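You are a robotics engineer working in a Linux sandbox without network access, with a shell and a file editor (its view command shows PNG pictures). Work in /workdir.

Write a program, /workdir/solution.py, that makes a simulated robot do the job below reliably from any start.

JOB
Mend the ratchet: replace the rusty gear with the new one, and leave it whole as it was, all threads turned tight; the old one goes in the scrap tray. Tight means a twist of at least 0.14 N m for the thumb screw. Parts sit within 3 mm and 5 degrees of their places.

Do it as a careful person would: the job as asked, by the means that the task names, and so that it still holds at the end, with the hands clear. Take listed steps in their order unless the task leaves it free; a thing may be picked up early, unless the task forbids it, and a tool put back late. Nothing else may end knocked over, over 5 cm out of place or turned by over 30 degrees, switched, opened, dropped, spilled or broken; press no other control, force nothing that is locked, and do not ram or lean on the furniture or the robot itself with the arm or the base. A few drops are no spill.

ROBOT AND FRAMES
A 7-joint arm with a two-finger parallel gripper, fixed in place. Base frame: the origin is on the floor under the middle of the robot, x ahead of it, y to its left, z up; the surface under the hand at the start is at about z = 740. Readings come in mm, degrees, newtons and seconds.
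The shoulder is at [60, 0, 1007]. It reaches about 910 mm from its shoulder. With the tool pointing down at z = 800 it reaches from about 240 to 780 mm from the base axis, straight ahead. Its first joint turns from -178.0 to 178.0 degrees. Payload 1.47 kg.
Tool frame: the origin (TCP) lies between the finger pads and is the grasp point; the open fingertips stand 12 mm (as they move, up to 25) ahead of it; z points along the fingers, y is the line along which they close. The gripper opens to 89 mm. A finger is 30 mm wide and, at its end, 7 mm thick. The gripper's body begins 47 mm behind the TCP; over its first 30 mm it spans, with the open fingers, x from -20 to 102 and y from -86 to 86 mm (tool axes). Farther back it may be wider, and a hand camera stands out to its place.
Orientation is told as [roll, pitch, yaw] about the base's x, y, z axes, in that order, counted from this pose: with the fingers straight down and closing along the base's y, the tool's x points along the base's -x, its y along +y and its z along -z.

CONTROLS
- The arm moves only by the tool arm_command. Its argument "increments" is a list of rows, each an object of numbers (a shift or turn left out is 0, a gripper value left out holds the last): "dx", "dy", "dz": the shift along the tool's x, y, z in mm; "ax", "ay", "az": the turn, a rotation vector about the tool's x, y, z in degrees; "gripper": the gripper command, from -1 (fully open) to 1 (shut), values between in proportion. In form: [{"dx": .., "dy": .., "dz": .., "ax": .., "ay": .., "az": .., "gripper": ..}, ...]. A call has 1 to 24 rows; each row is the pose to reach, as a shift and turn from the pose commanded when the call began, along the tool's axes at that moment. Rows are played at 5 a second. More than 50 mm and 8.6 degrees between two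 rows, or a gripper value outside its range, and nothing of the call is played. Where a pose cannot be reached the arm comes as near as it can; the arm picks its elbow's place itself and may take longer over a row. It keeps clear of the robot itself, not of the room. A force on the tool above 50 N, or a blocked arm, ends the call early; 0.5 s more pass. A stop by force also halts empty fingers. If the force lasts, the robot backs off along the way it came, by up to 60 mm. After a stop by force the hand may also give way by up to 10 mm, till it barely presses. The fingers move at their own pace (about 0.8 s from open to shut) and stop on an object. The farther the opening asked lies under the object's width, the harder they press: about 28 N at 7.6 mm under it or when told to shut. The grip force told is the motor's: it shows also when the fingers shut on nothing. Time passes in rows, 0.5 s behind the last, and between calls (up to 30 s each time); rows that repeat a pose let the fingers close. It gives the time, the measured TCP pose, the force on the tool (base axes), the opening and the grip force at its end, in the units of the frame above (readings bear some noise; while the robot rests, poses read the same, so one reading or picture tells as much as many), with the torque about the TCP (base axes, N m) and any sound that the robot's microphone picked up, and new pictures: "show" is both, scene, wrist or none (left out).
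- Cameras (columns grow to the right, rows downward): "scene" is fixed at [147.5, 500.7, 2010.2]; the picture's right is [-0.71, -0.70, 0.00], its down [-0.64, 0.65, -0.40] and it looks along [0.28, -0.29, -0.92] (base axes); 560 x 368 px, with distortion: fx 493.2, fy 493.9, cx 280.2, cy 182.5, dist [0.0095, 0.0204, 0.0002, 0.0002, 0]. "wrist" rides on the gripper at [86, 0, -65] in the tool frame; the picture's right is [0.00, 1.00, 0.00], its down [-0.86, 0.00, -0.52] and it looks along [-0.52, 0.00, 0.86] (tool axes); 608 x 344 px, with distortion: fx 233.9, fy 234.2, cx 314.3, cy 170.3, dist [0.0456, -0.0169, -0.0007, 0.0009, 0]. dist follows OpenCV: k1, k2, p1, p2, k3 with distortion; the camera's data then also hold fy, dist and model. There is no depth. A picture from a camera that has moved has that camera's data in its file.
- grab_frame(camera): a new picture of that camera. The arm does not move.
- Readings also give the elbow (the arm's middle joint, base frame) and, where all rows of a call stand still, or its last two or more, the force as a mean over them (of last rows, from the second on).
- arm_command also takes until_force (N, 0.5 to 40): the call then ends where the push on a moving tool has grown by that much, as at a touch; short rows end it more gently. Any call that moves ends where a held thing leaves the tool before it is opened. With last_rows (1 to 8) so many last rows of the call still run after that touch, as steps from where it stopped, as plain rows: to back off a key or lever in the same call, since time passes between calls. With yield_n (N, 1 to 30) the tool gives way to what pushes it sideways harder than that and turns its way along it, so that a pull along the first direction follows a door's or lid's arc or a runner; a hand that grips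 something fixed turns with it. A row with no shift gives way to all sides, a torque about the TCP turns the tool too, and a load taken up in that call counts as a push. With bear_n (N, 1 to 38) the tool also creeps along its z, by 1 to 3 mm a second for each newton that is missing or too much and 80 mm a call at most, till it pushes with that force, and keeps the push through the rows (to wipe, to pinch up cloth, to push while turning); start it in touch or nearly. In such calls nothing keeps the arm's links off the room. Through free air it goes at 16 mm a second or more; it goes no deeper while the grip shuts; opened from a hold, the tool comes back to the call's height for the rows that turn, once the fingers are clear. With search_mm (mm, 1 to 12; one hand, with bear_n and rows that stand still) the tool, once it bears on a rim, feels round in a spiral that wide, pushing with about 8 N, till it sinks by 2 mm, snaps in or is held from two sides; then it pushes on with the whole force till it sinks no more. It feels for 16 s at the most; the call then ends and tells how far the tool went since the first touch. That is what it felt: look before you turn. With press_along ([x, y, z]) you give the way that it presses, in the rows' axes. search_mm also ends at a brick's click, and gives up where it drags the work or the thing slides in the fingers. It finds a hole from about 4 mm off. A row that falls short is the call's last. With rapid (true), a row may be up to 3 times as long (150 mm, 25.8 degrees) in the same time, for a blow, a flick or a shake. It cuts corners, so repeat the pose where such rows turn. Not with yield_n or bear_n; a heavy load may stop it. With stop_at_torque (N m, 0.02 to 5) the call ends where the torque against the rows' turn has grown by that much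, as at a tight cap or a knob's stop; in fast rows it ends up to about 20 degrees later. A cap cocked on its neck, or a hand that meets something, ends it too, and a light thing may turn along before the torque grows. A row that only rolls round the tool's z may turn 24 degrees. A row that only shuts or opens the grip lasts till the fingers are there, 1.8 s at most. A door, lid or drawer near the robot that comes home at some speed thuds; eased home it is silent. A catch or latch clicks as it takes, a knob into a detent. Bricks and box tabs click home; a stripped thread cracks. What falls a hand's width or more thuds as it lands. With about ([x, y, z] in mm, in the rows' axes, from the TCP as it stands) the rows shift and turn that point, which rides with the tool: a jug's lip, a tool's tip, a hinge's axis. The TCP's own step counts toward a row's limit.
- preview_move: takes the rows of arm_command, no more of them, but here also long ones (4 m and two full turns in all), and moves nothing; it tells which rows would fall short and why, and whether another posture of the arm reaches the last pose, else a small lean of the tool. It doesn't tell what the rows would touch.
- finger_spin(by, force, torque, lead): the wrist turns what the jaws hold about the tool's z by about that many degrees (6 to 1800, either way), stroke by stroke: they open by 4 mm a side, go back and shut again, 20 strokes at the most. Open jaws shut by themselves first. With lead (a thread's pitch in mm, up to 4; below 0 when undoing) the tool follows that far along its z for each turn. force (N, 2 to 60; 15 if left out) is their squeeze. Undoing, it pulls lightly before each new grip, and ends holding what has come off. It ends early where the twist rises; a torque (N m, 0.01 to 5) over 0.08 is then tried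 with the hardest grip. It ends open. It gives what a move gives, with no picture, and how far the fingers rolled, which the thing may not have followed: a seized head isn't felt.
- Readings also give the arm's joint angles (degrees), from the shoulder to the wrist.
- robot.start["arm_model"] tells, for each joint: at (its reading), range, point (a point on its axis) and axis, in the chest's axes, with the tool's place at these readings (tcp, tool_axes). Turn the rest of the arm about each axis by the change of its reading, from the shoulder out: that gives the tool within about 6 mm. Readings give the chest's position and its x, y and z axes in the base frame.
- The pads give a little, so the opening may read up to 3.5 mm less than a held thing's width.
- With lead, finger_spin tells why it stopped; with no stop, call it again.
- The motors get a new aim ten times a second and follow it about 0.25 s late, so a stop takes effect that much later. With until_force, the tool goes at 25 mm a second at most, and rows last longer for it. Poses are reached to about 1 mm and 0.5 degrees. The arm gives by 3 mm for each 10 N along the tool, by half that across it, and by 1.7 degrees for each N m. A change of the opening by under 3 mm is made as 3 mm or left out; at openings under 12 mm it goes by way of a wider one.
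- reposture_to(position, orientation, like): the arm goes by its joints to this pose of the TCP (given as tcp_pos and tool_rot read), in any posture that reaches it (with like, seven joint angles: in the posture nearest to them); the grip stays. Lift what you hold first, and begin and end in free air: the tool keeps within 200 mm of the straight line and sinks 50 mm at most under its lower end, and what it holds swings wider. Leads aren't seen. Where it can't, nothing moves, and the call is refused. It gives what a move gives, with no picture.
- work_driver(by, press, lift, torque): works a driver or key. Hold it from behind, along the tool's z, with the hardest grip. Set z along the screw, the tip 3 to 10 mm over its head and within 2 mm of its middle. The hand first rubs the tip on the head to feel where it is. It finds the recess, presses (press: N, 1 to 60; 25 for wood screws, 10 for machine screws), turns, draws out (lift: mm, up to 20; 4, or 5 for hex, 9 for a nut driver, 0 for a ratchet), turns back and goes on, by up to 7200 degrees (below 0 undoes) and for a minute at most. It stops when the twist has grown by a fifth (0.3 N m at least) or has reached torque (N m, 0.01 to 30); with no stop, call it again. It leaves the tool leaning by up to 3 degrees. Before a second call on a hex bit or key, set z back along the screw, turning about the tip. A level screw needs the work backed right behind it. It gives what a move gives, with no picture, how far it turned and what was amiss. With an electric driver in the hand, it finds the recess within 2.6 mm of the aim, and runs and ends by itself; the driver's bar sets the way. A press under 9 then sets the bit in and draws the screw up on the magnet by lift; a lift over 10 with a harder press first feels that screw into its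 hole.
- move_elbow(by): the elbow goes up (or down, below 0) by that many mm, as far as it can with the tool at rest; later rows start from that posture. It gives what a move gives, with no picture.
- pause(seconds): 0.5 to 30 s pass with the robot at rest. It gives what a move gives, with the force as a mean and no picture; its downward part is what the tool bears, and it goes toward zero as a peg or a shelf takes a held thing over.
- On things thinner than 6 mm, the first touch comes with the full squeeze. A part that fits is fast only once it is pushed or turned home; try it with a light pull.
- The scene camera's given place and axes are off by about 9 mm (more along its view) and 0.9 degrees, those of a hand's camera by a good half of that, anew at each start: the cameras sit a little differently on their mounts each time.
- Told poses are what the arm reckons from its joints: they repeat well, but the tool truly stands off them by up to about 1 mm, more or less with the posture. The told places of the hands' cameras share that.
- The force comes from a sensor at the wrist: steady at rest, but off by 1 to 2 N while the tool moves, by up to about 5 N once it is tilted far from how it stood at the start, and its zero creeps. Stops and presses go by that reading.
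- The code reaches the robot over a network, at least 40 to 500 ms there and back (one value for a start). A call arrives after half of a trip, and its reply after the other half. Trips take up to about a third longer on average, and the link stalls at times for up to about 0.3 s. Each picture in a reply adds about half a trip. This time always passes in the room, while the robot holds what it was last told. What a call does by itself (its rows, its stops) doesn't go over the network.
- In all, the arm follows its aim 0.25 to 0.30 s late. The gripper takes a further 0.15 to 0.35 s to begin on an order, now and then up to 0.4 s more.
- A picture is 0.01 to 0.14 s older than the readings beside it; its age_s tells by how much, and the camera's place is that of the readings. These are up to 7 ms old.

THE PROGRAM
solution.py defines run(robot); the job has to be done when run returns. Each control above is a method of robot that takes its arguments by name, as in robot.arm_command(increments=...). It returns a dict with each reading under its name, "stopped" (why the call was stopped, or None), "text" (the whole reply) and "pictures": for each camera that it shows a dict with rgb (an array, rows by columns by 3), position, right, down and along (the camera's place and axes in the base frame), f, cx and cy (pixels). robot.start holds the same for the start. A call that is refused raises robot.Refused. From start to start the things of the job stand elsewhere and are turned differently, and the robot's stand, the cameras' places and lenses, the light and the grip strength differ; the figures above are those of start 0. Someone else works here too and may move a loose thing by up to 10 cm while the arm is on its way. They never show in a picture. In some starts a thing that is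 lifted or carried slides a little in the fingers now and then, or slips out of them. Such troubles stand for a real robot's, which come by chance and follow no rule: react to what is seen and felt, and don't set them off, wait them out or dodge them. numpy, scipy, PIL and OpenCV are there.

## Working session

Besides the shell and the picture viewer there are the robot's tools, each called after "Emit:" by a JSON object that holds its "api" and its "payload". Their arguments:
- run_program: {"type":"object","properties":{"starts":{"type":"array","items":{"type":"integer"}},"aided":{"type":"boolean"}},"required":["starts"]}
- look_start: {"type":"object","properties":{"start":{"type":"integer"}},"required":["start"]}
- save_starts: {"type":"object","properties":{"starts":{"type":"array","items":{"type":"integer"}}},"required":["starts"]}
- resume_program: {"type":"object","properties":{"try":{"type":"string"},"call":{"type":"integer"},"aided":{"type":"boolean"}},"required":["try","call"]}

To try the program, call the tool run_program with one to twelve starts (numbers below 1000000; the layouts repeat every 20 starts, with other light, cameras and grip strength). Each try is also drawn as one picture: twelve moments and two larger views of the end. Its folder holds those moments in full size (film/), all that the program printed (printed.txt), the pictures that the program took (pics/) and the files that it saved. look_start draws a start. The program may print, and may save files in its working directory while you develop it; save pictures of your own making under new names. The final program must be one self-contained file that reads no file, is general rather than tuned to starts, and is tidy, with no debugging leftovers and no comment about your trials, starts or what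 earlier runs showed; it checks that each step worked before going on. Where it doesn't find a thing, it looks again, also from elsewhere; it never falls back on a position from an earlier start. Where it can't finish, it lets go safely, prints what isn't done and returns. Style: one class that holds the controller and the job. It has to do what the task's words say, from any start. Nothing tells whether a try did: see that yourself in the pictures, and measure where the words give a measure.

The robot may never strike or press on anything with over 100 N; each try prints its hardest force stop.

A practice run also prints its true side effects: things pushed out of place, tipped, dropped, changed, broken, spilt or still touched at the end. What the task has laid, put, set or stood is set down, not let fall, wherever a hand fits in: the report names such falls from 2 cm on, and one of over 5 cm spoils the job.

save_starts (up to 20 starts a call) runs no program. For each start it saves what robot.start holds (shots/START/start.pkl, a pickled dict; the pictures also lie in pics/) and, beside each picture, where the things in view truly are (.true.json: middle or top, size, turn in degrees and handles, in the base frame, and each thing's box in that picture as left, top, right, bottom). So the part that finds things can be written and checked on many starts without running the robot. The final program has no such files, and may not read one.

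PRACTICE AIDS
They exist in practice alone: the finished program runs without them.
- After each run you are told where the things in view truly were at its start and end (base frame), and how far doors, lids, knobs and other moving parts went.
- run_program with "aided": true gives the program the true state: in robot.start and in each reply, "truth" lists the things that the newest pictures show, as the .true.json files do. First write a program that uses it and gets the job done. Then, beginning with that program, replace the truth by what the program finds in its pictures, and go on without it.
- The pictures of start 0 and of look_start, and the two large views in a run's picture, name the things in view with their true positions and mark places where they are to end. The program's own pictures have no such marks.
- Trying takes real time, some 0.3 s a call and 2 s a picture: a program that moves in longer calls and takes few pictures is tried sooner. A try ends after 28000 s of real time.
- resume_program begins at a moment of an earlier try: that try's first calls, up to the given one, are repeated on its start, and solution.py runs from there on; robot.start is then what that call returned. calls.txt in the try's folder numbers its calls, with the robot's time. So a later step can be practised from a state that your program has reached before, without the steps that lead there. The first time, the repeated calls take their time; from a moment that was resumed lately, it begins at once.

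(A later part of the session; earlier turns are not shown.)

Emit:
{"api": "run_program", "payload": {"starts": [74,75,76,77,78,79,80,85], "aided": true}}

```text
start 74: the program ran to its end; ended at 2296 s after 855 calls; force stops 0; side effects: none; picture: runs/027_start74/film.png
truly, at the start (base frame, mm): new gear middle [546.0, -70.0, 767.0], turned -109.0 degrees; cover plate middle [680.0, -117.0, 785.0], turned -90.0 degrees; thumb screw middle [680.0, -68.0, 791.0], turned -90.0 degrees; thumb screw middle [680.0, -162.0, 791.0], turned -90.0 degrees; rusty gear middle [680.0, -110.0, 786.0], turned -90.0 degrees; scrap tray top [730.0, 90.0, 744.0], turned -90.0 degrees
truly, at the end (base frame, mm): new gear middle [679.0, -109.0, 786.0], turned -90.0 degrees; cover plate middle [679.0, -117.0, 785.0], turned -90.0 degrees; thumb screw middle [679.0, -68.0, 791.0], turned -174.0 degrees; thumb screw middle [679.0, -162.0, 791.0], turned -81.0 degrees; rusty gear middle [730.0, 89.0, 771.0], turned -90.0 degrees; scrap tray top [730.0, 90.0, 744.0], turned -90.0 degrees; ratchet body middle [680.0, -283.0, 765.0], turned -90.0 degrees; ratchet leaflet middle [874.0, -242.0, 873.0], turned -93.0 degrees; scrap tray middle [730.0, 90.0, 752.0], turned -90.0 degrees
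Trouble: the inner thumb screw isn't in the fingers.
Trouble: the inner thumb screw isn't in the fingers.
Trouble: the inner thumb screw isn't in the fingers.
Trouble: the new gear isn't in the fingers.
Trouble: the cover isn't in the fingers.
Trouble: the inner thumb screw isn't in the fingers.
Trouble: the inner thumb screw isn't in the fingers.
Trouble: the inner thumb screw isn't in the fingers.
Trouble: the outer thumb screw isn't in the fingers.
Trouble: the outer thumb screw isn't in the fingers.
The ratchet is mended.

start 75: the program ran to its end; ended at 2401 s after 936 calls; force stops 0; side effects: none; picture: runs/027_start75/film.png
truly, at the start (base frame, mm): new gear middle [527.0, 282.0, 767.0], turned -63.0 degrees; cover plate middle [680.0, 83.0, 785.0], turned -90.0 degrees; thumb screw middle [680.0, 132.0, 791.0], turned -90.0 degrees; thumb screw middle [680.0, 38.0, 791.0], turned -90.0 degrees; rusty gear middle [680.0, 90.0, 786.0], turned -90.0 degrees; scrap tray top [707.0, 254.0, 744.0], turned -116.0 degrees
truly, at the end (base frame, mm): new gear middle [680.0, 90.0, 786.0], turned -180.0 degrees; cover plate middle [680.0, 82.0, 785.0], turned -90.0 degrees; thumb screw middle [680.0, 132.0, 791.0], turned 40.0 degrees; thumb screw middle [680.0, 38.0, 791.0], turned 101.0 degrees; rusty gear middle [707.0, 250.0, 771.0], turned -90.0 degrees; scrap tray top [707.0, 254.0, 744.0], turned -116.0 degrees; ratchet body middle [680.0, -83.0, 765.0], turned -90.0 degrees; ratchet leaflet middle [924.0, 50.0, 873.0], turned -89.0 degrees; scrap tray middle [707.0, 254.0, 752.0], turned -116.0 degrees
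Trouble: the inner thumb screw isn't in the fingers.
Trouble: the new gear isn't in the fingers.
Trouble: the cover isn't in the fingers.
Trouble: the inner thumb screw isn't in the fingers.
Trouble: the inner thumb screw isn't in the fingers.
Trouble: the inner thumb screw isn't in the fingers.
Trouble: the outer thumb screw isn't in the fingers.
The ratchet is mended.

start 76: the program ran to its end; ended at 541 s after 155 calls; force stops 0; side effects: none; picture: runs/027_start76/film.png
truly, at the start (base frame, mm): new gear middle [729.0, 158.0, 767.0], turned -12.0 degrees; cover plate middle [630.0, 83.0, 785.0], turned -90.0 degrees; thumb screw middle [630.0, 132.0, 791.0], turned -90.0 degrees; thumb screw middle [630.0, 38.0, 791.0], turned -90.0 degrees; rusty gear middle [630.0, 90.0, 786.0], turned -90.0 degrees; scrap tray top [637.0, 273.0, 744.0], turned -178.0 degrees; ratchet body middle [630.0, -83.0, 765.0], turned -90.0 degrees
truly, at the end (base frame, mm): new gear middle [729.0, 158.0, 767.0], turned -12.0 degrees; cover plate middle [630.0, 83.0, 785.0], turned -90.0 degrees; thumb screw middle [515.0, -74.0, 768.0], turned -141.0 degrees; thumb screw middle [551.0, -89.0, 748.0], turned 68.0 degrees; rusty gear middle [630.0, 90.0, 786.0], turned -90.0 degrees; scrap tray top [637.0, 273.0, 744.0], turned -178.0 degrees; ratchet body middle [630.0, -83.0, 765.0], turned -90.0 degrees; ratchet leaflet middle [882.0, 113.0, 873.0], turned -90.0 degrees; scrap tray middle [637.0, 273.0, 752.0], turned -178.0 degrees
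Trouble: the inner thumb screw isn't in the fingers.
Trouble: the arm can't reach a pose that the job needs.
FAILED RuntimeError("the arm can't reach a pose that the job needs")

start 77: the program ran to its end; ended at 1758 s after 713 calls; force stops 0; side effects: none; picture: runs/027_start77/film.png
truly, at the start (base frame, mm): new gear middle [466.0, 127.0, 767.0], turned 29.0 degrees; cover plate middle [630.0, 83.0, 785.0], turned -90.0 degrees; thumb screw middle [630.0, 132.0, 791.0], turned -90.0 degrees; thumb screw middle [630.0, 38.0, 791.0], turned -90.0 degrees; rusty gear middle [630.0, 90.0, 786.0], turned -90.0 degrees; scrap tray top [680.0, 290.0, 744.0], turned -90.0 degrees; scrap tray middle [680.0, 290.0, 752.0], turned -90.0 degrees; yellow t-shirt middle [673.0, 530.0, 772.0], its own corners (two of the hem, then the upper outer ends) [[594.0, 525.0, 741.0], [666.0, 534.0, 741.0], [722.0, 431.0, 741.0], [618.0, 606.0, 741.0]], the middle of its top edge [756.0, 507.0, 745.0], 20% lying open
truly, at the end (base frame, mm): new gear middle [630.0, 90.0, 786.0], turned -90.0 degrees; cover plate middle [630.0, 83.0, 785.0], turned -90.0 degrees; thumb screw middle [630.0, 132.0, 791.0], turned -85.0 degrees; thumb screw middle [630.0, 38.0, 791.0], turned -174.0 degrees; rusty gear middle [681.0, 290.0, 771.0], turned -90.0 degrees; scrap tray top [680.0, 290.0, 744.0], turned -90.0 degrees; ratchet body middle [630.0, -83.0, 765.0], turned -90.0 degrees; ratchet leaflet middle [819.0, -34.0, 873.0], turned -95.0 degrees; scrap tray middle [680.0, 290.0, 752.0], turned -90.0 degrees
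Trouble: the inner thumb screw isn't in the fingers.
Trouble: the new gear isn't in the fingers.
Trouble: the new gear isn't as it was seen.
Trouble: the cover isn't in the fingers.
Trouble: the inner thumb screw isn't in the fingers.
Trouble: the outer thumb screw isn't in the fingers.
The ratchet is mended.

start 78: the program ran to its end; ended at 2186 s after 845 calls; force stops 0; side effects: none; picture: runs/027_start78/film.png
truly, at the start (base frame, mm): new gear middle [462.0, 275.0, 767.0], turned 174.0 degrees; cover plate middle [630.0, 82.0, 785.0], turned -90.0 degrees; thumb screw middle [630.0, 132.0, 791.0], turned -90.0 degrees; thumb screw middle [630.0, 38.0, 791.0], turned -90.0 degrees; rusty gear middle [630.0, 90.0, 786.0], turned -90.0 degrees; scrap tray top [680.0, 232.0, 744.0], turned -6.0 degrees; scrap tray middle [680.0, 232.0, 752.0], turned -6.0 degrees; yellow t-shirt middle [673.0, 529.0, 772.0], its own corners (two of the hem, then the upper outer ends) [[594.0, 525.0, 741.0], [666.0, 533.0, 741.0], [722.0, 431.0, 741.0], [618.0, 606.0, 741.0]], the middle of its top edge [757.0, 507.0, 745.0], 20% lying open
truly, at the end (base frame, mm): new gear middle [631.0, 91.0, 786.0], turned 180.0 degrees; cover plate middle [630.0, 83.0, 785.0], turned -90.0 degrees; thumb screw middle [630.0, 132.0, 791.0], turned 70.0 degrees; thumb screw middle [630.0, 38.0, 791.0], turned -53.0 degrees; rusty gear middle [678.0, 231.0, 771.0], turned -89.0 degrees; scrap tray top [680.0, 232.0, 744.0], turned -6.0 degrees; ratchet body middle [630.0, -83.0, 765.0], turned -90.0 degrees; ratchet leaflet middle [875.0, 40.0, 873.0], turned -90.0 degrees; scrap tray middle [680.0, 232.0, 752.0], turned -6.0 degrees
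Trouble: the inner thumb screw isn't in the fingers.
Trouble: the new gear isn't in the fingers.
Trouble: the cover isn't in the fingers.
Trouble: the inner thumb screw isn't in the fingers.
Trouble: the outer thumb screw isn't in the fingers.
The ratchet is mended.

start 79: the program ran to its end; ended at 1378 s after 576 calls; force stops 0; side effects: none; picture: runs/027_start79/film.png
truly, at the start (base frame, mm): new gear middle [426.0, -314.0, 767.0], turned 145.0 degrees; cover plate middle [504.0, -458.0, 785.0], turned -135.0 degrees; thumb screw middle [539.0, -423.0, 791.0], turned -135.0 degrees; thumb screw middle [472.0, -489.0, 791.0], turned -135.0 degrees; rusty gear middle [509.0, -453.0, 786.0], turned -135.0 degrees; scrap tray top [640.0, -339.0, 744.0], turned 83.0 degrees; ratchet body middle [386.0, -575.0, 765.0], turned -135.0 degrees
truly, at the end (base frame, mm): new gear middle [513.0, -467.0, 790.0], turned 167.0 degrees; cover plate middle [220.0, -444.0, 747.0], turned -134.0 degrees; thumb screw middle [310.0, -487.0, 768.0], turned 144.0 degrees; thumb screw middle [269.0, -530.0, 768.0], turned 97.0 degrees; rusty gear middle [640.0, -342.0, 771.0], turned -135.0 degrees; scrap tray top [640.0, -339.0, 744.0], turned 83.0 degrees; ratchet body middle [386.0, -575.0, 765.0], turned -135.0 degrees; scrap tray middle [640.0, -339.0, 752.0], turned 83.0 degrees; ratchet leaflet middle [556.0, -733.0, 873.0], turned -138.0 degrees
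Trouble: the inner thumb screw isn't in the fingers.
Trouble: the new gear isn't in the fingers.
Trouble: the arm can't reach a pose that the job needs.
Trouble: the arm can't reach a pose that the job needs.
Trouble: the arm can't reach a pose that the job needs.
Trouble: the arm can't reach a pose that the job needs.
FAILED RuntimeError("the arm can't reach a pose that the job needs")

start 80: the program ran to its end; ended at 1383 s after 547 calls; force stops 0; side effects: none; picture: runs/027_start80/film.png
truly, at the start (base frame, mm): new gear middle [524.0, 116.0, 767.0], turned 5.0 degrees; cover plate middle [630.0, 183.0, 785.0], turned -90.0 degrees; thumb screw middle [630.0, 232.0, 791.0], turned -90.0 degrees; thumb screw middle [630.0, 138.0, 791.0], turned -90.0 degrees; rusty gear middle [630.0, 190.0, 786.0], turned -90.0 degrees; scrap tray top [462.0, 342.0, 744.0], turned 152.0 degrees; ratchet body middle [630.0, 17.0, 765.0], turned -90.0 degrees; ratchet leaflet middle [826.0, 39.0, 873.0], turned -92.0 degrees
truly, at the end (base frame, mm): cover plate middle [420.0, -8.0, 747.0], turned -90.0 degrees; thumb screw middle [516.0, 26.0, 768.0], turned -142.0 degrees; thumb screw middle [514.0, -35.0, 768.0], turned -89.0 degrees; rusty gear middle [461.0, 340.0, 771.0], turned -90.0 degrees; scrap tray top [462.0, 342.0, 744.0], turned 152.0 degrees; scrap tray middle [462.0, 342.0, 752.0], turned 152.0 degrees; yellow t-shirt middle [673.0, 630.0, 772.0], its own corners (two of the hem, then the upper outer ends) [[594.0, 625.0, 741.0], [666.0, 634.0, 741.0], [722.0, 531.0, 741.0], [618.0, 706.0, 741.0]], the middle of its top edge [756.0, 607.0, 745.0], 20% lying open; ratchet body middle [630.0, 17.0, 765.0], turned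 -90.0 degrees
Trouble: the inner thumb screw isn't in the fingers.
Trouble: the new gear isn't in the fingers.
Trouble: the new gear isn't in the fingers.
Trouble: the arm can't reach a pose that the job needs.
Trouble: the arm can't reach a pose that the job needs.
Trouble: the arm can't reach a pose that the job needs.
Not done: fitting the new gear; putting the cover on; putting in the inner thumb screw; putting in the outer thumb screw; tightening the outer thumb screw; tightening the inner thumb screw.

start 85: the program ran to its end; ended at 554 s after 163 calls; force stops 0; side effects: none; picture: runs/027_start85/film.png
truly, at the start (base frame, mm): new gear middle [616.0, 75.0, 767.0], turned 131.0 degrees; cover plate middle [730.0, -68.0, 785.0], turned -90.0 degrees; thumb screw middle [730.0, -18.0, 791.0], turned -90.0 degrees; thumb screw middle [730.0, -112.0, 791.0], turned -90.0 degrees; rusty gear middle [730.0, -60.0, 786.0], turned -90.0 degrees; scrap tray top [780.0, 140.0, 744.0], turned -90.0 degrees; ratchet body middle [730.0, -233.0, 765.0], turned -90.0 degrees
truly, at the end (base frame, mm): new gear middle [616.0, 75.0, 767.0], turned 131.0 degrees; cover plate middle [730.0, -67.0, 785.0], turned -90.0 degrees; thumb screw middle [615.0, -225.0, 768.0], turned -171.0 degrees; thumb screw middle [664.0, -248.0, 748.0], turned -173.0 degrees; rusty gear middle [730.0, -60.0, 786.0], turned -90.0 degrees; scrap tray top [780.0, 140.0, 744.0], turned -90.0 degrees; ratchet body middle [730.0, -233.0, 765.0], turned -90.0 degrees; ratchet leaflet middle [952.0, -210.0, 873.0], turned -87.0 degrees; scrap tray middle [780.0, 140.0, 752.0], turned -90.0 degrees
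Trouble: the inner thumb screw isn't in the fingers.
Trouble: the arm can't reach a pose that the job needs.
FAILED RuntimeError("the arm can't reach a pose that the job needs")
```

```bash
cd /workdir; for r in 76 85; do echo == $r; grep -v STATE runs/027_start$r/log.txt | grep -v TRUTH | sed -n '/side grip/,$p' | cut -c1-330 | head -24; done
```

```text
== 76
[147] side grip 96.75 [562.21 -93.37 782.28] (np.float64(127.64142661477676), array([19.8 , 15.27, -0.  ])) 34 21.0 48.13
    #148 arm_command 8 {} t524.5 [562.1, -92.4, 864.2] [0.2, 0.1, 127.6] F[0.6, 0.0, -0.4] T-0.02 w32.9/0.0 j-9.0,40.1 e1277 (1s)
    #149 arm_command 4 {} t526.1 [562.3, -93.0, 865.1] [0.1, -25.2, 127.7] F[0.7, 0.0, -0.3] T0.03 w32.9/0.0 j-6.3,28.0 e1234 (1s)
    #150 arm_command 15 {'until_force': 4} t529.8 [562.1, -93.2, 793.7] [0.1, -25.2, 127.6] F[0.6, 0.1, -0.3] T0.02 w32.9/0.2 j-5.8,25.7 e1213 (2s)
    #151 arm_command 5 {'until_force': 4} t531.4 [562.4, -93.5, 782.2] [0.1, -25.2, 127.6] F[0.6, 0.1, -0.3] T0.02 w32.9/0.0 j-5.7,25.3 e1208 (1s)
[151] side hold [ -5.76   0.   -50.     0.    48.13   0.  ] [ 19.56   0.   -27.3 ]
    #152 arm_command 1 {} t532.9 [564.2, -96.0, 788.4] [-0.1, -24.5, 127.6] F[-1.3, -1.2, 10.7] T0.01 w0.0/22.0 j-5.8,25.4 e1211 (1s)
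[152] TROUBLE take_out the arm can't reach a pose that the job needs
    #153 pause 0 {'seconds': 2} t535.5 [564.2, -96.0, 788.4] [-0.2, -24.5, 127.6] F[-1.1, -1.4, 10.4] T0.03 w0.0/21.8 j-5.8,25.4 e1211 (1s)
    #154 arm_command 1 {} t537.6 [564.1, -96.1, 788.7] [-0.2, -24.5, 127.6] F[0.6, 0.0, -0.4] T0.02 w37.9/0.1 j-5.8,25.4 e1211 (1s)
    #155 arm_command 2 {'until_force': 15} t540.9 [562.5, -94.4, 848.8] [0.1, -24.9, 127.5] F[0.5, -0.1, -0.3] T0.0 w37.9/0.0 j-6.3,27.6 e1230 (1s)
Traceback (most recent call last):
  File "solution.py", line 1357, in attempt
    step(*parts)
    ~~~~^^^^^^^^
  File "solution.py", line 1240, in take_out
    self.locate(screw)
    ~~~~~~~~~~~^^^^^^^
  File "solution.py", line 935, in locate
    self.stand_up(part)
    ~~~~~~~~~~~~~^^^^^^
  File "solution.py", line 1161, in stand_up
    self.grip(0)
    ~~~~~~~~~^^^
== 85
[152] side grip 79.8 [ 662.85 -255.24  781.88] (np.float64(79.8314987933881), array([24.61, -4.41, -0.  ])) 34 21.0 50.04
    #153 arm_command 8 {} t534.4 [662.7, -254.6, 864.3] [0.0, -0.2, 79.7] F[0.2, -0.1, 0.0] T0.0 w33.1/0.0 j-21.7,68.8 e1183 (1s)
    #154 arm_command 4 {} t535.9 [663.5, -254.9, 864.8] [0.0, -25.1, 79.9] F[0.3, -0.1, 0.1] T0.04 w33.1/0.0 j-11.1,59.7 e1144 (1s)
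    #155 arm_command 15 {'until_force': 4} t539.5 [662.7, -255.1, 794.3] [0.1, -25.1, 79.8] F[0.2, 0.0, 0.3] T0.03 w33.1/0.0 j-10.5,56.4 e1124 (2s)
    #156 arm_command 6 {'until_force': 4} t541.4 [662.3, -255.1, 781.5] [0.1, -25.1, 79.8] F[0.4, 0.2, 0.3] T0.03 w33.1/0.0 j-10.3,55.9 e1119 (1s)
    #157 arm_command 2 {'until_force': 4} t542.5 [662.3, -255.2, 781.7] [0.1, -25.1, 79.8] F[0.2, 0.1, 0.3] T0.02 w33.1/0.1 j-10.3,55.9 e1119 (1s)
    #158 arm_command 2 {'until_force': 4} t543.6 [663.6, -255.8, 781.7] [0.1, -25.1, 79.8] F[0.1, -0.1, 0.0] T0.02 w33.1/0.1 j-10.3,56.1 e1117 (0s)
    #159 arm_command 2 {'until_force': 4} t544.7 [663.1, -255.9, 782.6] [-0.3, -24.7, 79.9] F[0.3, 0.3, 0.2] T0.02 w33.1/0.1 j-10.4,55.8 e1121 (1s)
[159] side hold [ -7.99   0.   -47.7    0.    50.04   0.  ] [ 18.07   0.   -25.86]
    #160 arm_command 1 {} t545.9 [664.8, -255.5, 788.8] [-0.6, -24.6, 80.2] F[0.5, 0.2, 7.6] T0.04 w0.0/16.3 j-10.4,55.9 e1123 (1s)
[160] TROUBLE take_out the arm can't reach a pose that the job needs
    #161 pause 0 {'seconds': 2} t548.5 [664.8, -255.7, 788.8] [-0.6, -24.7, 80.2] F[0.9, 0.3, 7.0] T0.04 w0.0/16.2 j-10.4,56.0 e1122 (1s)
    #162 arm_command 1 {} t550.4 [664.7, -255.6, 789.0] [-0.5, -24.7, 80.2] F[0.1, 0.0, 0.2] T0.01 w37.9/0.1 j-10.4,56.0 e1122 (1s)
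    #163 arm_command 2 {'until_force': 15} t553.7 [663.5, -255.6, 848.3] [0.2, -24.8, 79.8] F[0.1, -0.2, 0.0] T0.02 w37.9/0.0 j-10.8,59.1 e1140 (1s)
Traceback (most recent call last):
  File "solution.py", line 1357, in attempt
    step(*parts)
    ~~~~^^^^^^^^
  File "solution.py", line 1240, in take_out
    self.locate(screw)
    ~~~~~~~~~~~^^^^^^^
  File "solution.py", line 935, in locate
    self.stand_up(part)
    ~~~~~~~~~~~~~^^^^^^
```

```bash
cd /workdir && for r in 79 80; do echo == $r; grep -v STATE runs/027_start$r/log.txt | sed -n '/DROP the new/,$p' | grep -E "^\[|short|Error" | grep -v -E "clutter|in hand" | sed -e 's/np.float64//g' | cut -c1-300 | head -60; done
```

```text
== 79
[261] DROP the new gear 1.12
[261] TROUBLE fit_new_gear the new gear isn't in the fingers
[262]    TRUTH new gear [([513.0, -467.0, 790.0], 167.0, 64)]
[264]    TRUTH new gear [([513.0, -467.0, 790.0], 167.0, 64)]
[266] body [ 508.48 -452.72  224.93] 0.81
[274] study [0.92 0.27] 0.66 [ 507.22 -443.59  777.4 ] 64.03
[274]    TRUTH new gear [([513.0, -467.0, 790.0], 167.0, 64)]
[278] side grip 36.0 [ 519.42 -491.64  812.19] ((104.2452870457968), array([24.23,  6.15,  0.  ])) 48 22.0 39.03
    #280 arm_command 4 {} t718.3 [518.7, -491.7, 864.8] [-0.1, -10.9, 104.2] F[0.0, -0.1, 0.2] T-0.03 w56.3/0.1 j-23.9,23.1 e1054 (1s) out of reach, approached as far as the arm can: row 3 (row 3: the arm is stretched; short by 0.0 mm and 8.0 degrees)
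[280] TROUBLE fit_new_gear the arm can't reach a pose that the job needs
[283] body [ 508.9  -452.42  224.92] 0.79
[291] study [-5.04 -7.44] 0.62 [ 507.39 -443.46  777.74] 64.0
[301] leads [-5.04 -7.44] [array([ -1., -19.]), array([-41.,   3.]), array([ 1., 31.]), array([43., -9.]), array([-125.,    3.]), array([ -15., -145.]), array([ -55., -167.]), array([-169.,   13.]), array([ 173., -115.]), array([ 249., -207.]), array([ 227., -115.]), array([ 157., -209.]), array([ 2
[308] study [ -1. -19.] 0.46 [ 523.15 -460.47  757.79] 31.73
[316] study [-41.   3.] 0.61 [ 507.72 -443.81  776.83] 62.4
[324] study [ 1. 31.] 0.6 [ 507.41 -442.57  777.06] 63.69
[332] study [43. -9.] 0.62 [ 507.18 -443.04  778.17] 65.01
[340] study [-125.    3.] 0.34 [ 556.26 -357.1   801.63] 67.69
[348] study [ -15. -145.] 0.27 [ 459.58 -382.83  769.36] 28.17
[356] study [ -55. -167.] 0.26 [ 486.55 -295.73  797.12] 65.7
[364] study [-169.   13.] 0.33 [ 664.05 -324.73  767.59] 102.17
[372] study [0. 0.] 0.64 [ 507.15 -443.52  777.28] 64.15
[372]    TRUTH new gear [([513.0, -467.0, 790.0], 167.0, 64)]
[376] side grip 36.07 [ 519.26 -491.63  811.98] ((104.13366912093106), array([24.24,  6.1 , -0.  ])) 48 22.0 39.15
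    #378 arm_command 4 {} t941.4 [519.1, -491.0, 864.5] [-0.1, -10.8, 104.2] F[0.2, -0.2, 0.4] T-0.02 w56.3/0.1 j-45.4,20.5 e1052 (1s) out of reach, approached as far as the arm can: row 3 (row 3: the arm is stretched; short by 1.0 mm and 8.0 degrees)
[378] TROUBLE fit_new_gear the arm can't reach a pose that the job needs
[381] body [ 508.78 -452.94  224.92] 0.8
[389] study [-5.5  -7.83] 0.64 [ 507.05 -443.41  777.74] 64.21
[399] leads [-5.5  -7.83] [array([ -7., -25.]), array([-41.,   5.]), array([ 1., 31.]), array([ 37., -11.]), array([69., 21.]), array([ -15., -145.]), array([ -55., -167.]), array([-169.,   13.]), array([ 177., -249.]), array([ 171., -115.]), array([ 247., -207.]), array([ 223., -249.]), array([ 227
[406] study [ -7. -25.] 0.45 [ 535.43 -461.01  756.35] 57.26
[414] study [-41.   5.] 0.6 [ 507.56 -443.85  777.1 ] 63.08
[422] study [ 1. 31.] 0.59 [ 507.28 -442.6   776.99] 63.77
[430] study [ 37. -11.] 0.57 [ 507.53 -443.2   777.93] 64.5
[438] study [69. 21.] 0.44 [ 468.8  -485.58  769.08] 100.9
[446] study [ -15. -145.] 0.28 [ 440.93 -376.07  789.17] 61.83
[454] study [ -55. -167.] 0.26 [ 449.64 -323.31  776.6 ] 64.26
[462] study [-169.   13.] 0.35 [ 620.22 -293.4   788.55] 29.25
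[470] study [0. 0.] 0.61 [ 507.1  -443.38  777.45] 64.21
[470]    TRUTH new gear [([513.0, -467.0, 790.0], 167.0, 64)]
[474] side grip 36.1 [ 519.25 -491.52  812.39] ((104.23436816951404), array([24.23,  6.15,  0.  ])) 48 22.0 39.21
    #476 arm_command 4 {} t1162.5 [518.9, -490.5, 864.2] [-0.1, -10.9, 104.4] F[0.6, -0.3, -0.3] T-0.01 w56.3/0.0 j-47.0,18.9 e1060 (1s) out of reach, approached as far as the arm can: row 3 (row 3: the arm is stretched; short by 1.0 mm and 8.0 degrees)
[476] TROUBLE fit_new_gear the arm can't reach a pose that the job needs
[479] body [ 508.96 -452.81  224.88] 0.81
[487] study [-5.28 -8.01] 0.61 [ 507.28 -443.57  777.34] 63.81
[497] leads [-5.28 -8.01] [array([-11., -31.]), array([ 31., -13.]), array([-41.,   3.]), array([ 1., 31.]), array([67., 15.]), array([ -15., -145.]), array([ -55., -167.]), array([ 153., -209.]), array([-167.,   11.]), array([ 175., -249.]), array([ 173., -115.]), array([ 245., -207.]), array([ 221
[504] study [-11. -31.] 0.43 [ 478.23 -465.88  790.22] 112.42
[512] study [ 31. -13.] 0.6 [ 507.31 -443.27  777.53] 64.6
[520] study [-41.   3.] 0.64 [ 507.51 -443.87  777.09] 62.62
[528] study [ 1. 31.] 0.58 [ 507.42 -443.03  776.41] 63.07
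[536] study [67. 15.] 0.46 [ 509.35 -491.29  793.8 ] 108.3
[544] study [ -15. -145.] 0.27 [ 464.49 -376.29  772.07] 25.18
[552] study [ -55. -167.] 0.25 [ 476.82 -264.78  790.95] 27.16
[560] study [ 153. -209.] 0.36 [ 225.57 -442.97  738.32] 6.94
[568] study [0. 0.] 0.63 [ 507.46 -443.68  777.75] 63.51
[568]    TRUTH new gear [([513.0, -467.0, 790.0], 167.0, 64)]
[572] side grip 35.15 [ 519.32 -491.47  812.93] ((103.93613026584366), array([24.26,  6.02, -0.  ])) 48 22.0 37.62
    #574 arm_command 4 {} t1374.7 [519.2, -491.1, 864.6] [0.0, -10.9, 103.8] F[0.3, -0.3, 0.2] T-0.02 w56.3/0.0 j-139.8,34.5 e1054 (1s) out of reach, approached as far as the arm can: row 3 (row 3: the arm is stretched; short by 0.0 mm and 8.0 degrees)
[574] TROUBLE fit_new_gear the arm can't reach a pose that the job needs
    #576 arm_command 3 {} t1378.4 [517.9, -490.1, 877.5] [0.0, -10.7, 104.0] F[0.5, -0.8, 1.1] T-0.03 w56.3/0.1 j-141.0,34.6 e1065 (1s) out of reach, approached as far as the arm can: row 1 (row 1: the arm is stretched; short by 13.0 mm and 0.0 degrees)
    raise RuntimeError("the arm can't reach a pose that the job needs")
== 80
[276] DROP the new gear 1.1
[276] TROUBLE fit_new_gear the new gear isn't in the fingers
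[277]    TRUTH new gear [([545.0, 49.0, 757.0], 123.0, 110)]
[279]    TRUTH new gear [([545.0, 49.0, 757.0], 123.0, 110)]
[281] body [629.17 189.73 270.22] 0.94
[289] study [-0.07 -0.79] 0.33 [613.97 186.11 780.23] 108.0
[299] leads [-0.07 -0.79] [array([-1., -5.]), array([27., 31.]), array([-17.,  41.]), array([-45.,   5.]), array([ 45., -11.]), array([  73., -105.]), array([141., -53.]), array([127., -97.]), array([ 105., -137.]), array([-105., -147.]), array([ 153., -209.]), array([171., -87.]), array([ 161., -13
[306] study [-1. -5.] 0.34 [627.18 187.87 763.81] 108.8
[314] study [27. 31.] 0.35 [618.57 182.05 783.22] 117.07
[322] study [-17.  41.] 0.32 [626.12 187.93 776.93] 110.67
[330] study [-45.   5.] 0.34 [626.35 211.24 772.88] 113.74
[338] study [ 45. -11.] 0.35 [627.92 201.65 781.14] 109.81
[346] study [  73. -105.] 0.28 [545.57 116.27 789.66] 29.28
[354] study [141. -53.] 0.62 [558.72  27.38 766.99] 111.27
[362] study [127. -97.] 0.54 [558.39  26.36 768.43] 112.68
[370] study [0. 0.] 0.36 [614.05 185.91 781.64] 109.04
[370]    TRUTH new gear [([545.0, 49.0, 757.0], 123.0, 110)]
[374] side grip 91.8 [547.2   50.45 768.54] ((-147.0545897368153), array([-7.61, 11.75, -0.  ])) 27.5 55.0 118
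[379] side hold [ -1.45   0.    -8.48   0.   118.     0.  ] [ 22.83   0.   -21.39]
[379]    TRUTH new gear [([545.0, 49.0, 757.0], 123.0, 110)]
[381]    TRUTH new gear [([545.0, 49.0, 758.0], 120.0, 109)]
[381] TROUBLE fit_new_gear the new gear isn't in the fingers
[382]    TRUTH new gear [([545.0, 49.0, 758.0], 120.0, 109)]
[389]    TRUTH new gear [([545.0, 50.0, 758.0], 115.0, 109)]
[391] body [628.92 189.86 270.14] 0.96
[399] study [140.65 -84.14] 0.55 [559.64  28.51 767.29] 110.04
[409] leads [140.65 -84.14] [array([125., -95.]), array([139., -51.]), array([ 105., -137.]), array([  73., -105.]), array([ 45., -11.]), array([ 153., -207.]), array([169., -85.]), array([ 169., -131.]), array([ 245., -207.]), array([27., 31.]), array([-1., -5.]), array([ 229., -117.]), array([-17.
[416] study [125. -95.] 0.58 [559.26  28.09 768.03] 111.79
[424] study [139. -51.] 0.62 [559.84  28.69 766.39] 110.0
[432] study [ 105. -137.] 0.33 [540.84  70.87 770.38] 114.13
[440] study [  73. -105.] 0.26 [566.55 136.23 780.56] 28.32
[448] study [ 45. -11.] 0.35 [629.26 202.1  775.01] 104.98
[456] study [ 153. -207.] 0.31 [409.77 -17.85 779.01] 107.22
[464] study [169. -85.] 0.64 [559.26  28.63 766.93] 110.64
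[472] study [ 169. -131.] 0.4 [551.97  34.73 763.97] 70.56
[480] study [0. 0.] 0.36 [620.9  209.89 776.04] 113.39
[480]    TRUTH new gear [([545.0, 50.0, 758.0], 115.0, 109)]
[484] side grip 91.8 [546.73  51.29 768.76] ((-144.68743427215222), array([-8.09, 11.42,  0.  ])) 27.5 55.0 118
[489] side hold [ -0.52   0.    -7.34   0.   118.     0.  ] [ 23.76   0.   -20.25]
[489]    TRUTH new gear [([545.0, 50.0, 758.0], 115.0, 109)]
[491]    TRUTH new gear [([544.0, 51.0, 758.0], 113.0, 109)]
[499] lowered [ 420.13 -150.47   -4.31] 0
[499]    TRUTH new gear [([422.0, -148.0, 758.0], 163.0, 107)]
[509] study [ 339.82 -209.61] 0.6 [ 439.74 -167.01  766.78] 109.99
    #514 arm_command 6 {} t1313.1 [559.2, 351.9, 1039.1] [-0.3, 0.0, 90.3] F[-0.5, 1.0, 0.0] T-0.02 w88.5/0.1 j-91.2,151.2 e1167 (1s) out of reach, approached as far as the arm can: row 5 (row 5: joint 1 at its end (1 is at the shoulder); short by 8.0 mm and 0.0 degrees)
[514] TROUBLE fit_new_gear the arm can't reach a pose that the job needs
[517] body [628.92 189.55 270.19] 0.96
[525] study [ 339.34 -209.89] 0.62 [ 439.66 -166.96  766.49] 109.32
    #530 arm_command 6 {} t1346.6 [558.4, 350.8, 1038.9] [0.3, 0.0, 90.1] F[-0.1, 0.5, 0.7] T0.0 w88.5/0.1 j-91.5,151.2 e1167 (1s) out of reach, approached as far as the arm can: row 5 (row 5: joint 1 at its end (1 is at the shoulder); short by 9.0 mm and 0.0 degrees)
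[530] TROUBLE fit_new_gear the arm can't reach a pose that the job needs
[533] body [629.   189.81 270.17] 0.95
[541] study [ 339.64 -209.9 ] 0.61 [ 439.67 -167.06  766.66] 109.19
    #546 arm_command 6 {} t1380.5 [559.7, 351.2, 1039.8] [-0.1, -0.1, 90.0] F[0.0, 0.9, 0.3] T0.0 w88.5/0.1 j-91.0,151.3 e1166 (1s) out of reach, approached as far as the arm can: row 5 (row 5: joint 1 at its end (1 is at the shoulder); short by 8.0 mm and 0.0 degrees)
[546] TROUBLE fit_new_gear the arm can't reach a pose that the job needs
```

```bash
cd /workdir && for r in 74 75 77 78; do echo == $r; grep -v STATE runs/027_start$r/log.txt | sed -n '/DROP/,$p' | grep -E "^\[|left the tool" | awk '/study/{st=$0; n++; next} /TRUTH/{ if (st!="") {print st, "x" n; print; st=""; n=0}; next} {print}' | grep -E "DROP|TROUBLE|study|side|TRUTH|left the|lowered" | sed -e 's/np.float64//g' -e 's/TRUTH//' -e 's/thumb screw/scr/' -e 's/\.0\b//g' -e 's/(\(-*[0-9]*\)\.[0-9]\{6,\})/\1/' -e 's/arm_command.*stopped/stopped/' | cut -c1-130; done
```

```text
== 74
[118] DROP the inner scr 0.78
[118] TROUBLE take_out the inner scr isn't in the fingers
[128] study [ 224.75 -115.01] 0.71 [ 603.17 -291.02  780.22] 179.15 x1
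[128]     scr [([565, -275, 768], -170, 0), ([604, -292, 760], -69, 180)]
[132] side grip 65.48 [ 602.71 -291.24  765.7 ] (165, array([0., 0., 0.])) 34 21 -179.35
[136] side hold [   0.38    0.     14.32    0.   -179.35    0.  ] [ -0.01   0.   -19.68]
    #140 stopped in row 9: the held thing left the tool; the commanded pose is now the measured one
[140] TROUBLE take_out the inner scr isn't in the fingers
[151] study [ 206.51 -226.62] 0.73 [ 450.15 -296.8   741.71] 75.2 x1
[151]     scr [([565, -275, 768], -170, 0), ([470, -297, 748], -117, 75)]
[155] side grip 41.66 [ 486.7  -296.05  768.58] (-178, array([-0.29, 14.  ,  0.  ])) 34 21 61.2
[162] side hold [-28.45   0.   -34.91   0.    61.2    0.  ] [  1.34   0.   -18.53]
    #165 stopped in row 15: the held thing left the tool; the commanded pose is now the measured one
[165] TROUBLE take_out the inner scr isn't in the fingers
[195] study [ 197. -173.] 0.7 [ 480.47 -297.4   742.34] 76.19 x2
[195]     scr [([565, -275, 768], -170, 0), ([500, -301, 748], -114, 75)]
[199] side grip 38.5 [ 512.08 -303.44  769.68] (169, array([ 4.69, 24.56,  0.  ])) 34 21 51.19
[206] side hold [-17.5    0.   -38.73   0.    51.19   0.  ] [  9.     0.   -17.42]
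[217] lowered [ 564.68 -333.78    9.73] 8
[240] lowered [ 470.22 -299.37    0.1 ] 0
[259] lowered [729.3   89.12   4.1 ] 4
[280] DROP the new gear 0.95
[280] TROUBLE fit_new_gear the new gear isn't in the fingers
[350] study [-15. -83.] 0.84 [593.58 -98.84 740.15] 0.64 x7
[350]     new gear [([595, -99, 767], -129, 0)]
[365] lowered [ 678.99 -109.24   19.55] 19
[383] DROP the cover 0.8
[383] TROUBLE fit_cover the cover isn't in the fingers
[429] study [ 35. -87.] 0.86 [ 589.42 -185.91  739.45] 0.63 x4
[429]     cover plate [([590, -194, 747], -87, 0)]
[447] lowered [ 678.39 -109.51   38.15] 38
[466] DROP the inner scr 1.11
[466] TROUBLE start_screw the inner scr isn't in the fingers
[501] study [111. -85.] 0.75 [ 569.41 -209.48  742.89] 75.61 x3
[501]     scr [([565, -275, 768], -170, 0), ([589, -212, 748], -99, 75)]
[505] side grip 37.28 [ 601.36 -212.65  769.68] (174, array([ 2.47, 24.88, -0.  ])) 34 21 50.61
[509] side hold [-17.64   0.   -37.41   0.    50.61   0.  ] [  8.64   0.   -15.83]
    #512 stopped in row 7: the held thing left the tool; the commanded pose is now the measured one
[512] TROUBLE start_screw the inner scr isn't in the fingers
[525] study [ 100.55 -109.27] 0.69 [ 571.62 -210.54  743.19] 75.61 x1
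[525]     scr [([565, -275, 768], -170, 0), ([592, -212, 748], -95, 75)]
[529] side grip 37.1 [ 603.71 -211.47  769.68] (178, array([ 0.73, 24.99, -0.  ])) 34 21 50.61
[533] side hold [-18.01   0.   -37.11   0.    50.61   0.  ] [  8.27   0.   -15.53]
[547] lowered [ 564.27 -334.19   10.26] 8
    #562 stopped in row 6: the held thing left the tool; the commanded pose is now the measured one
[562] TROUBLE start_screw the inner scr isn't in the fingers
[575] study [ 223.85 -115.11] 0.76 [ 564.   -335.37  748.2 ] 2.16 x1
[575]     scr [([565, -275, 768], -170, 0), ([565, -335, 768], -57, 0)]
[591] lowered [ 679.11 -161.47   37.3 ] 37
[605] DROP the outer scr 0.25
[605] TROUBLE start_screw the outer scr isn't in the fingers
[688] study [  91. -103.] 0.74 [ 577.09 -225.86  744.17] 78.21 x9
[688]     scr [([578, -206, 748], -177, 75), ([680, -162, 795], -56, 0)]
[692] side grip 39.02 [ 577.5  -193.4   769.68] (-90, array([-25.  ,   0.32,   0.  ])) 34 21 53.21
[697] side hold [-18.68   0.   -36.99   0.    53.21   0.  ] [  8.55   0.   -16.63]
[709] lowered [ 564.17 -274.71    9.39] 8
    #723 stopped in row 5: the held thing left the tool; the commanded pose is now the measured one
[723] TROUBLE start_screw the outer scr isn't in the fingers
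[733] study [ 69.21 -60.7 ] 0.75 [ 563.55 -156.88  741.94] 74.33 x1
[733]     scr [([580, -147, 748], 164, 75), ([680, -162, 795], -56, 0)]
[737] side grip 60 [ 591.17 -139.31  766.32] (-147, array([0., 0., 0.])) 34 21 74.33
[744] side hold [-33.01   0.   -24.44   0.    74.33   0.  ] [ -0.28   0.   -15.26]
[754] lowered [ 469.63 -299.62   -0.24] 0
[764] study [ 190.06 -209.91] 0.68 [ 469.59 -299.56  743.08] 76.64 x1
[764]     scr [([484, -286, 748], -175, 76), ([680, -162, 795], -56, 0)]
[768] side grip 38.23 [ 492.71 -277.07  769.68] (-135, array([-17.43,  17.92,   0.  ])) 34 21 51.64
[772] side hold [-18.21   0.   -37.41   0.    51.64   0.  ] [  8.44   0.   -16.31]
[786] lowered [ 564.06 -274.49    9.23] 8
[805] lowered [679.   -67.17  37.2 ] 37
== 75
[118] DROP the inner scr 0.73
[118] TROUBLE take_out the inner scr isn't in the fingers
[145] study [179. -77.] 0.7 [617.49 -59.04 742.04] 74.91 x2
[145]     scr [([565, -74, 768], -147, 0), ([610, -76, 748], -81, 75)]
[149] side grip 64.44 [607.07 -83.47 778.7 ] (66, array([23.  , -9.81, -0.  ])) 34 21 49.91
[155] side hold [ -8.32   0.   -44.55   0.    49.91   0.  ] [ 17.69   0.   -22.65]
[170] lowered [ 565.56 -135.65    8.54] 8
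[193] lowered [ 470.6  -100.12    0.  ] 0
[212] lowered [707.39 250.65   8.9 ] 4
[233] DROP the new gear 0.88
[233] TROUBLE fit_new_gear the new gear isn't in the fingers
[327] study [0. 0.] 0.32 [667.16  84.49 779.22] 110.52 x10
[327]     new gear [([582, 203, 757], 144, 110)]
[331] side grip 42.42 [591.38 195.82 775.7 ] (-36, array([-14.79, -20.15,   0.  ])) 9 44 86.13
[336] side hold [ -9.47   0.   -13.56   0.    86.13   0.  ] [ -0.49   0.   -12.95]
[346] lowered [ 469.94 -249.89    0.94] 0
[356] study [ 339.6  -209.74] 0.69 [ 463.74 -254.45  739.55] 0.34 x1
[356]     new gear [([464, -254, 767], -143, 0)]
[370] lowered [679.82  89.34  18.83] 19
[391] DROP the cover 1.13
[391] TROUBLE fit_cover the cover isn't in the fingers
[453] study [ 65. -61.] 0.81 [619.54  25.07 748.93] 15.22 x6
[453]     cover plate [([615, 19, 756], -111, 16)]
[476] lowered [679.82  90.04  37.4 ] 38
[493] DROP the inner scr 0.17
[493] TROUBLE start_screw the inner scr isn't in the fingers
[584] study [0. 0.] 0.55 [679.39 111.05 761.65] 34.14 x10
[584]     scr [([565, -74, 768], -147, 0), ([606, -122, 748], -95, 75)]
[588] side grip 35.35 [ 619.69 -124.56  770.08] (179, array([ 0.17, 25.  ,  0.  ])) 34 21 45.83
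[595] side hold [-15.71   0.   -40.76   0.    45.83   0.  ] [  8.68   0.   -17.07]
    #598 stopped in row 9: the held thing left the tool; the commanded pose is now the measured one
[598] TROUBLE start_screw the inner scr isn't in the fingers
[692] study [0. 0.] 0.54 [678.84 112.32 762.47] 36.4 x10
[692]     scr [([565, -74, 768], -147, 0), ([599, -141, 748], 37, 75)]
[696] side grip 79.64 [ 608.93 -150.01  778.41] (144, array([14.62, 20.28, -0.  ])) 34 21 47.98
[703] side hold [-12.22   0.   -49.13   0.    47.98   0.  ] [ 13.04   0.   -26.37]
    #707 stopped in row 12: the held thing left the tool; the commanded pose is now the measured one
[707] TROUBLE start_screw the inner scr isn't in the fingers
[718] study [ 198.83 -218.98] 0.76 [ 436.62 -138.54  742.36] 75.6 x1
[718]     scr [([565, -74, 768], -147, 0), ([423, -124, 748], -141, 75)]
[722] side grip 38.19 [ 414.92 -114.88  770.08] (-47, array([-18.43, -16.9 ,   0.  ])) 34 21 50.6
[727] side hold [-17.53   0.   -38.5    0.    50.6    0.  ] [  8.74   0.   -16.92]
[738] lowered [ 565.32 -135.07    9.68] 8
[760] lowered [679.77  37.67  36.9 ] 37
[774] DROP the outer scr 0
[774] TROUBLE start_screw the outer scr isn't in the fingers
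[833] study [  71. -167.] 0.76 [522.37  49.95 741.98] 74.4 x6
[833]     scr [([514, 33, 748], -60, 75), ([680, 38, 795], 123, 0)]
[837] side grip 37.11 [508.85  21.03 770.08] (64, array([ 22.65, -10.59,  -0.  ])) 34 21 49.4
[844] side hold [-16.76   0.   -38.56   0.    49.4    0.  ] [  9.05   0.   -16.43]
[859] lowered [565.54 -74.96  10.08] 8
[881] lowered [680.37 131.69  37.5 ] 37
== 77
[111] DROP the inner scr 0.71
[111] TROUBLE take_out the inner scr isn't in the fingers
[138] study [255. -71.] 0.74 [ 539.38 -171.91  741.67] 74.85 x2
[138]     scr [([515, -74, 768], -141, 0), ([556, -163, 748], -94, 75)]
[142] side grip 60.88 [ 563.19 -160.17  777.6 ] (-153, array([-11.05,  22.43,   0.  ])) 34 21 49.85
[146] side hold [ -9.06   0.   -44.1    0.    49.85   0.  ] [ 16.92   0.   -22.18]
[157] lowered [ 515.73 -135.8     8.81] 8
[183] lowered [419.75 -98.51   0.  ] 0
[204] lowered [680.71 289.76   4.2 ] 4
[225] DROP the new gear 1.02
[225] TROUBLE fit_new_gear the new gear isn't in the fingers
[319] study [0. 0.] 0.41 [615.24 120.49 788.45] 109.4 x10
[319]     new gear [([548, 99, 774], 16, 45)]
[327] TROUBLE fit_new_gear the new gear isn't as it was seen
[340] study [ -4.18 -70.28] 0.72 [564.71  97.77 752.6 ] 40.5 x1
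[340]     new gear [([547, 96, 774], 18, 41)]
[344] side grip 0.04 [553.17  96.66 771.76] (5, array([  2.4 , -24.88,  -0.  ])) 9 44 15.5
[349] side hold [ -2.46   0.   -22.26   0.    15.5    0.  ] [ -0.05   0.   -13.59]
[359] lowered [ 418.29 -249.54    4.68] 0
[369] study [ 340.44 -210.18] 0.74 [ 418.33 -252.34  739.47] 0.49 x1
[369]     new gear [([418, -252, 768], -128, 0)]
[388] lowered [630.99  89.61  18.67] 19
[409] DROP the cover 1.17
[409] TROUBLE fit_cover the cover isn't in the fingers
[422] study [-0.5  -1.17] 0.68 [631.12  90.92 801.63] 21.02 x1
[422]     cover plate [([629, 82, 807], -88, 22)]
[438] lowered [629.84  90.1   37.84] 38
[455] DROP the inner scr 0.64
[455] TROUBLE start_screw the inner scr isn't in the fingers
[490] study [131. -61.] 0.72 [551.2  -40.96 740.76] 50.38 x3
[490]     scr [([515, -74, 768], -141, 0), ([565, -36, 754], 179, 51)]
[494] side grip 23.88 [575.15 -32.61 782.28] (-160, array([-8.23, 23.61,  0.  ])) 34 21 25.38
[501] side hold [ -5.87   0.   -48.43   0.    25.38   0.  ] [  8.7    0.   -17.71]
[515] lowered [ 515.95 -134.58    7.64] 8
[537] lowered [629.89  38.28  36.9 ] 37
[554] DROP the outer scr 1
[554] TROUBLE start_screw the outer scr isn't in the fingers
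[589] study [ 29. -85.] 0.65 [545.19  65.22 780.4 ] 179 x3
[589]     scr [([545, 66, 760], 50, 180), ([630, 38, 795], -148, 0)]
[593] side grip 66.61 [544.94  65.75 766.3 ] (-44, array([0., 0., 0.])) 34 21 179.06
[600] side hold [ -0.67   0.    14.1    0.   179.06   0.  ] [ -0.11   0.   -19.89]
[610] lowered [419.63 -98.58   3.65] 0
[620] study [ 189.81 -209.66] 0.69 [ 410.35 -108.27  742.66] 75.99 x1
[620]     scr [([424, -94, 748], -49, 75), ([630, 38, 795], -148, 0)]
[624] side grip 38.58 [433.45 -85.89 770.28] (-135, array([-17.39,  17.96,   0.  ])) 34 21 50.99
[631] side hold [-17.1    0.   -38.98   0.    50.99   0.  ] [  9.32   0.   -17.58]
[642] lowered [515.51 -74.49   9.41] 8
[664] lowered [630.1  131.88  37.9 ] 37
== 78
[126] DROP the inner scr 0.77
[126] TROUBLE take_out the inner scr isn't in the fingers
[153] study [229. -67.] 0.68 [ 567.16 -162.29  743.05] 77.01 x2
[153]     scr [([515, -75, 768], -142, 0), ([567, -143, 748], -168, 75)]
[157] side grip 82.57 [ 559.61 -142.63  765.2 ] (-1, array([0., 0., 0.])) 20 40 90
[164] side hold [ -7.41   0.   -21.51   0.    90.     0.  ] [ 12.59   0.   -21.51]
[175] lowered [ 421.21 -100.43   -6.17] 0
[234] study [0. 0.] 0.49 [653.48 113.45 756.76] 46.91 x6
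[234]     scr [([515, -75, 768], -142, 0), ([418, -102, 748], 66, 75)]
[238] side grip 38.1 [ 425.85 -112.3   770.18] (132, array([18.48, 16.84,  0.  ])) 34 21 46.91
[242] side hold [-15.44   0.   -41.66   0.    46.91   0.  ] [  9.38   0.   -18.43]
[255] lowered [ 515.4  -135.     20.46] 8
[279] lowered [ 515.1  -135.37    8.1 ] 8
[305] lowered [420.6  -99.89   0.5 ] 0
[327] lowered [679.09 231.4    3.8 ] 4
[348] DROP the new gear 0.97
[348] TROUBLE fit_new_gear the new gear isn't in the fingers
[361] study [-0.14 -0.31] 0.75 [587.76 133.2  751.91] 0.26 x1
[361]     new gear [([588, 133, 779], -179, 0)]
[378] lowered [630.69  90.01  19.11] 19
[396] DROP the cover 0.82
[396] TROUBLE fit_cover the cover isn't in the fingers
[458] study [ 27. -75.] 0.87 [544.81  24.03 739.08] 0.25 x6
[458]     cover plate [([543, 17, 747], -100, 0)]
[473] lowered [630.79  89.35  37.18] 38
[493] DROP the inner scr 1.16
[493] TROUBLE start_screw the inner scr isn't in the fingers
[552] study [209. -83.] 0.78 [ 574.97 -116.74  742.58] 75.56 x6
[552]     scr [([631, 46, 791], 174, 75), ([556, -117, 748], 93, 75)]
[556] side grip 43.25 [ 546.13 -116.36  769.48] (-0, array([ -0.18, -14.  ,   0.  ])) 34 21 61.56
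[564] side hold [-21.15   0.   -33.48   0.    61.56   0.  ] [  8.74   0.   -17.29]
[578] lowered [ 515.05 -134.73   10.67] 8
[579] lowered [ 514.94 -134.75   10.64] 8
[601] lowered [632.45  37.69  42.9 ] 37
[631] study [  57. -117.] 0.76 [529.43  60.05 742.74] 75.1 x2
[631]     scr [([519, 44, 748], -18, 75), ([630, 38, 795], -33, 0)]
[635] side grip 37.27 [511.53  33.48 770.18] (56, array([ 20.73, -13.97,   0.  ])) 34 21 50.1
[639] side hold [-17.1   0.  -38.6   0.   50.1   0. ] [  8.98   0.   -16.8 ]
[651] lowered [515.36 -75.08   9.92] 8
[666] DROP the outer scr 1.14
[666] TROUBLE start_screw the outer scr isn't in the fingers
[709] study [-119.   93.] 0.67 [708.53 216.62 784.56] 179.45 x4
[709]     scr [([709, 216, 764], 175, 180), ([630, 38, 795], -33, 0)]
[713] side grip 95.2 [709.15 216.25 777.5 ] (-7, array([ -3.34, -24.78,   0.  ])) 34 21 154.73
[720] side hold [ -2.7    0.     6.75   0.   154.73   0.  ] [ 11.82   0.   -23.99]
[730] lowered [ 420.48 -100.53   13.71] 0
[740] study [ 190.32 -209.91] 0.73 [418.13 -98.43 742.64] 76.51 x1
[740]     scr [([423, -79, 748], 153, 75), ([630, 38, 795], -33, 0)]
[744] side grip 39.21 [426.11 -67.2  770.18] (-104, array([-24.22,   6.19,   0.  ])) 34 21 51.51
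[749] side hold [-17.61   0.   -38.67   0.    51.51   0.  ] [  9.     0.   -17.51]
[762] lowered [515.37 -74.98   9.74] 8
[787] lowered [630.89 131.29  43.  ] 37
```

```bash
cd /workdir && for r in 026_start61 026_start63 026_start70 026_start73 027_start79 027_start80 027_start75; do grep -o " j-*[0-9.]*," runs/$r/log.txt | tr -d ' j,' | awk '{a[NR]=$1} END{for(i=20;i<=NR;i+=20) printf "%d ", a[i]; print ""}'; done
```

```text
-7 -22 -18 7 -20 -48 -79 -60 -64 -64 -29 -33 -17 
-21 11 -11 -20 -21 1 0 -1 -4 -12 -14 -17 
-10 -19 -15 -22 -17 -22 -3 -23 -18 -14 -13 -17 
-21 9 -11 -20 -12 -13 2 -3 -3 -17 -12 -14 -1 
-15 -8 -2 17 -4 -43 -48 -21 -45 -44 -3 -7 -53 -70 -63 -101 -63 -56 -80 -139 
-23 38 -10 38 11 -7 4 -14 3 11 4 -4 -19 -25 -124 -137 -123 -97 -86 
-18 10 -14 3 -13 -3 -7 1 2 18 7 -17 -78 -74 -61 -71 -63 -36 -28 -47 -41 -33 -132 -103 -73 -109 -112 -113 -74 -102 -117 -117 -119 
```

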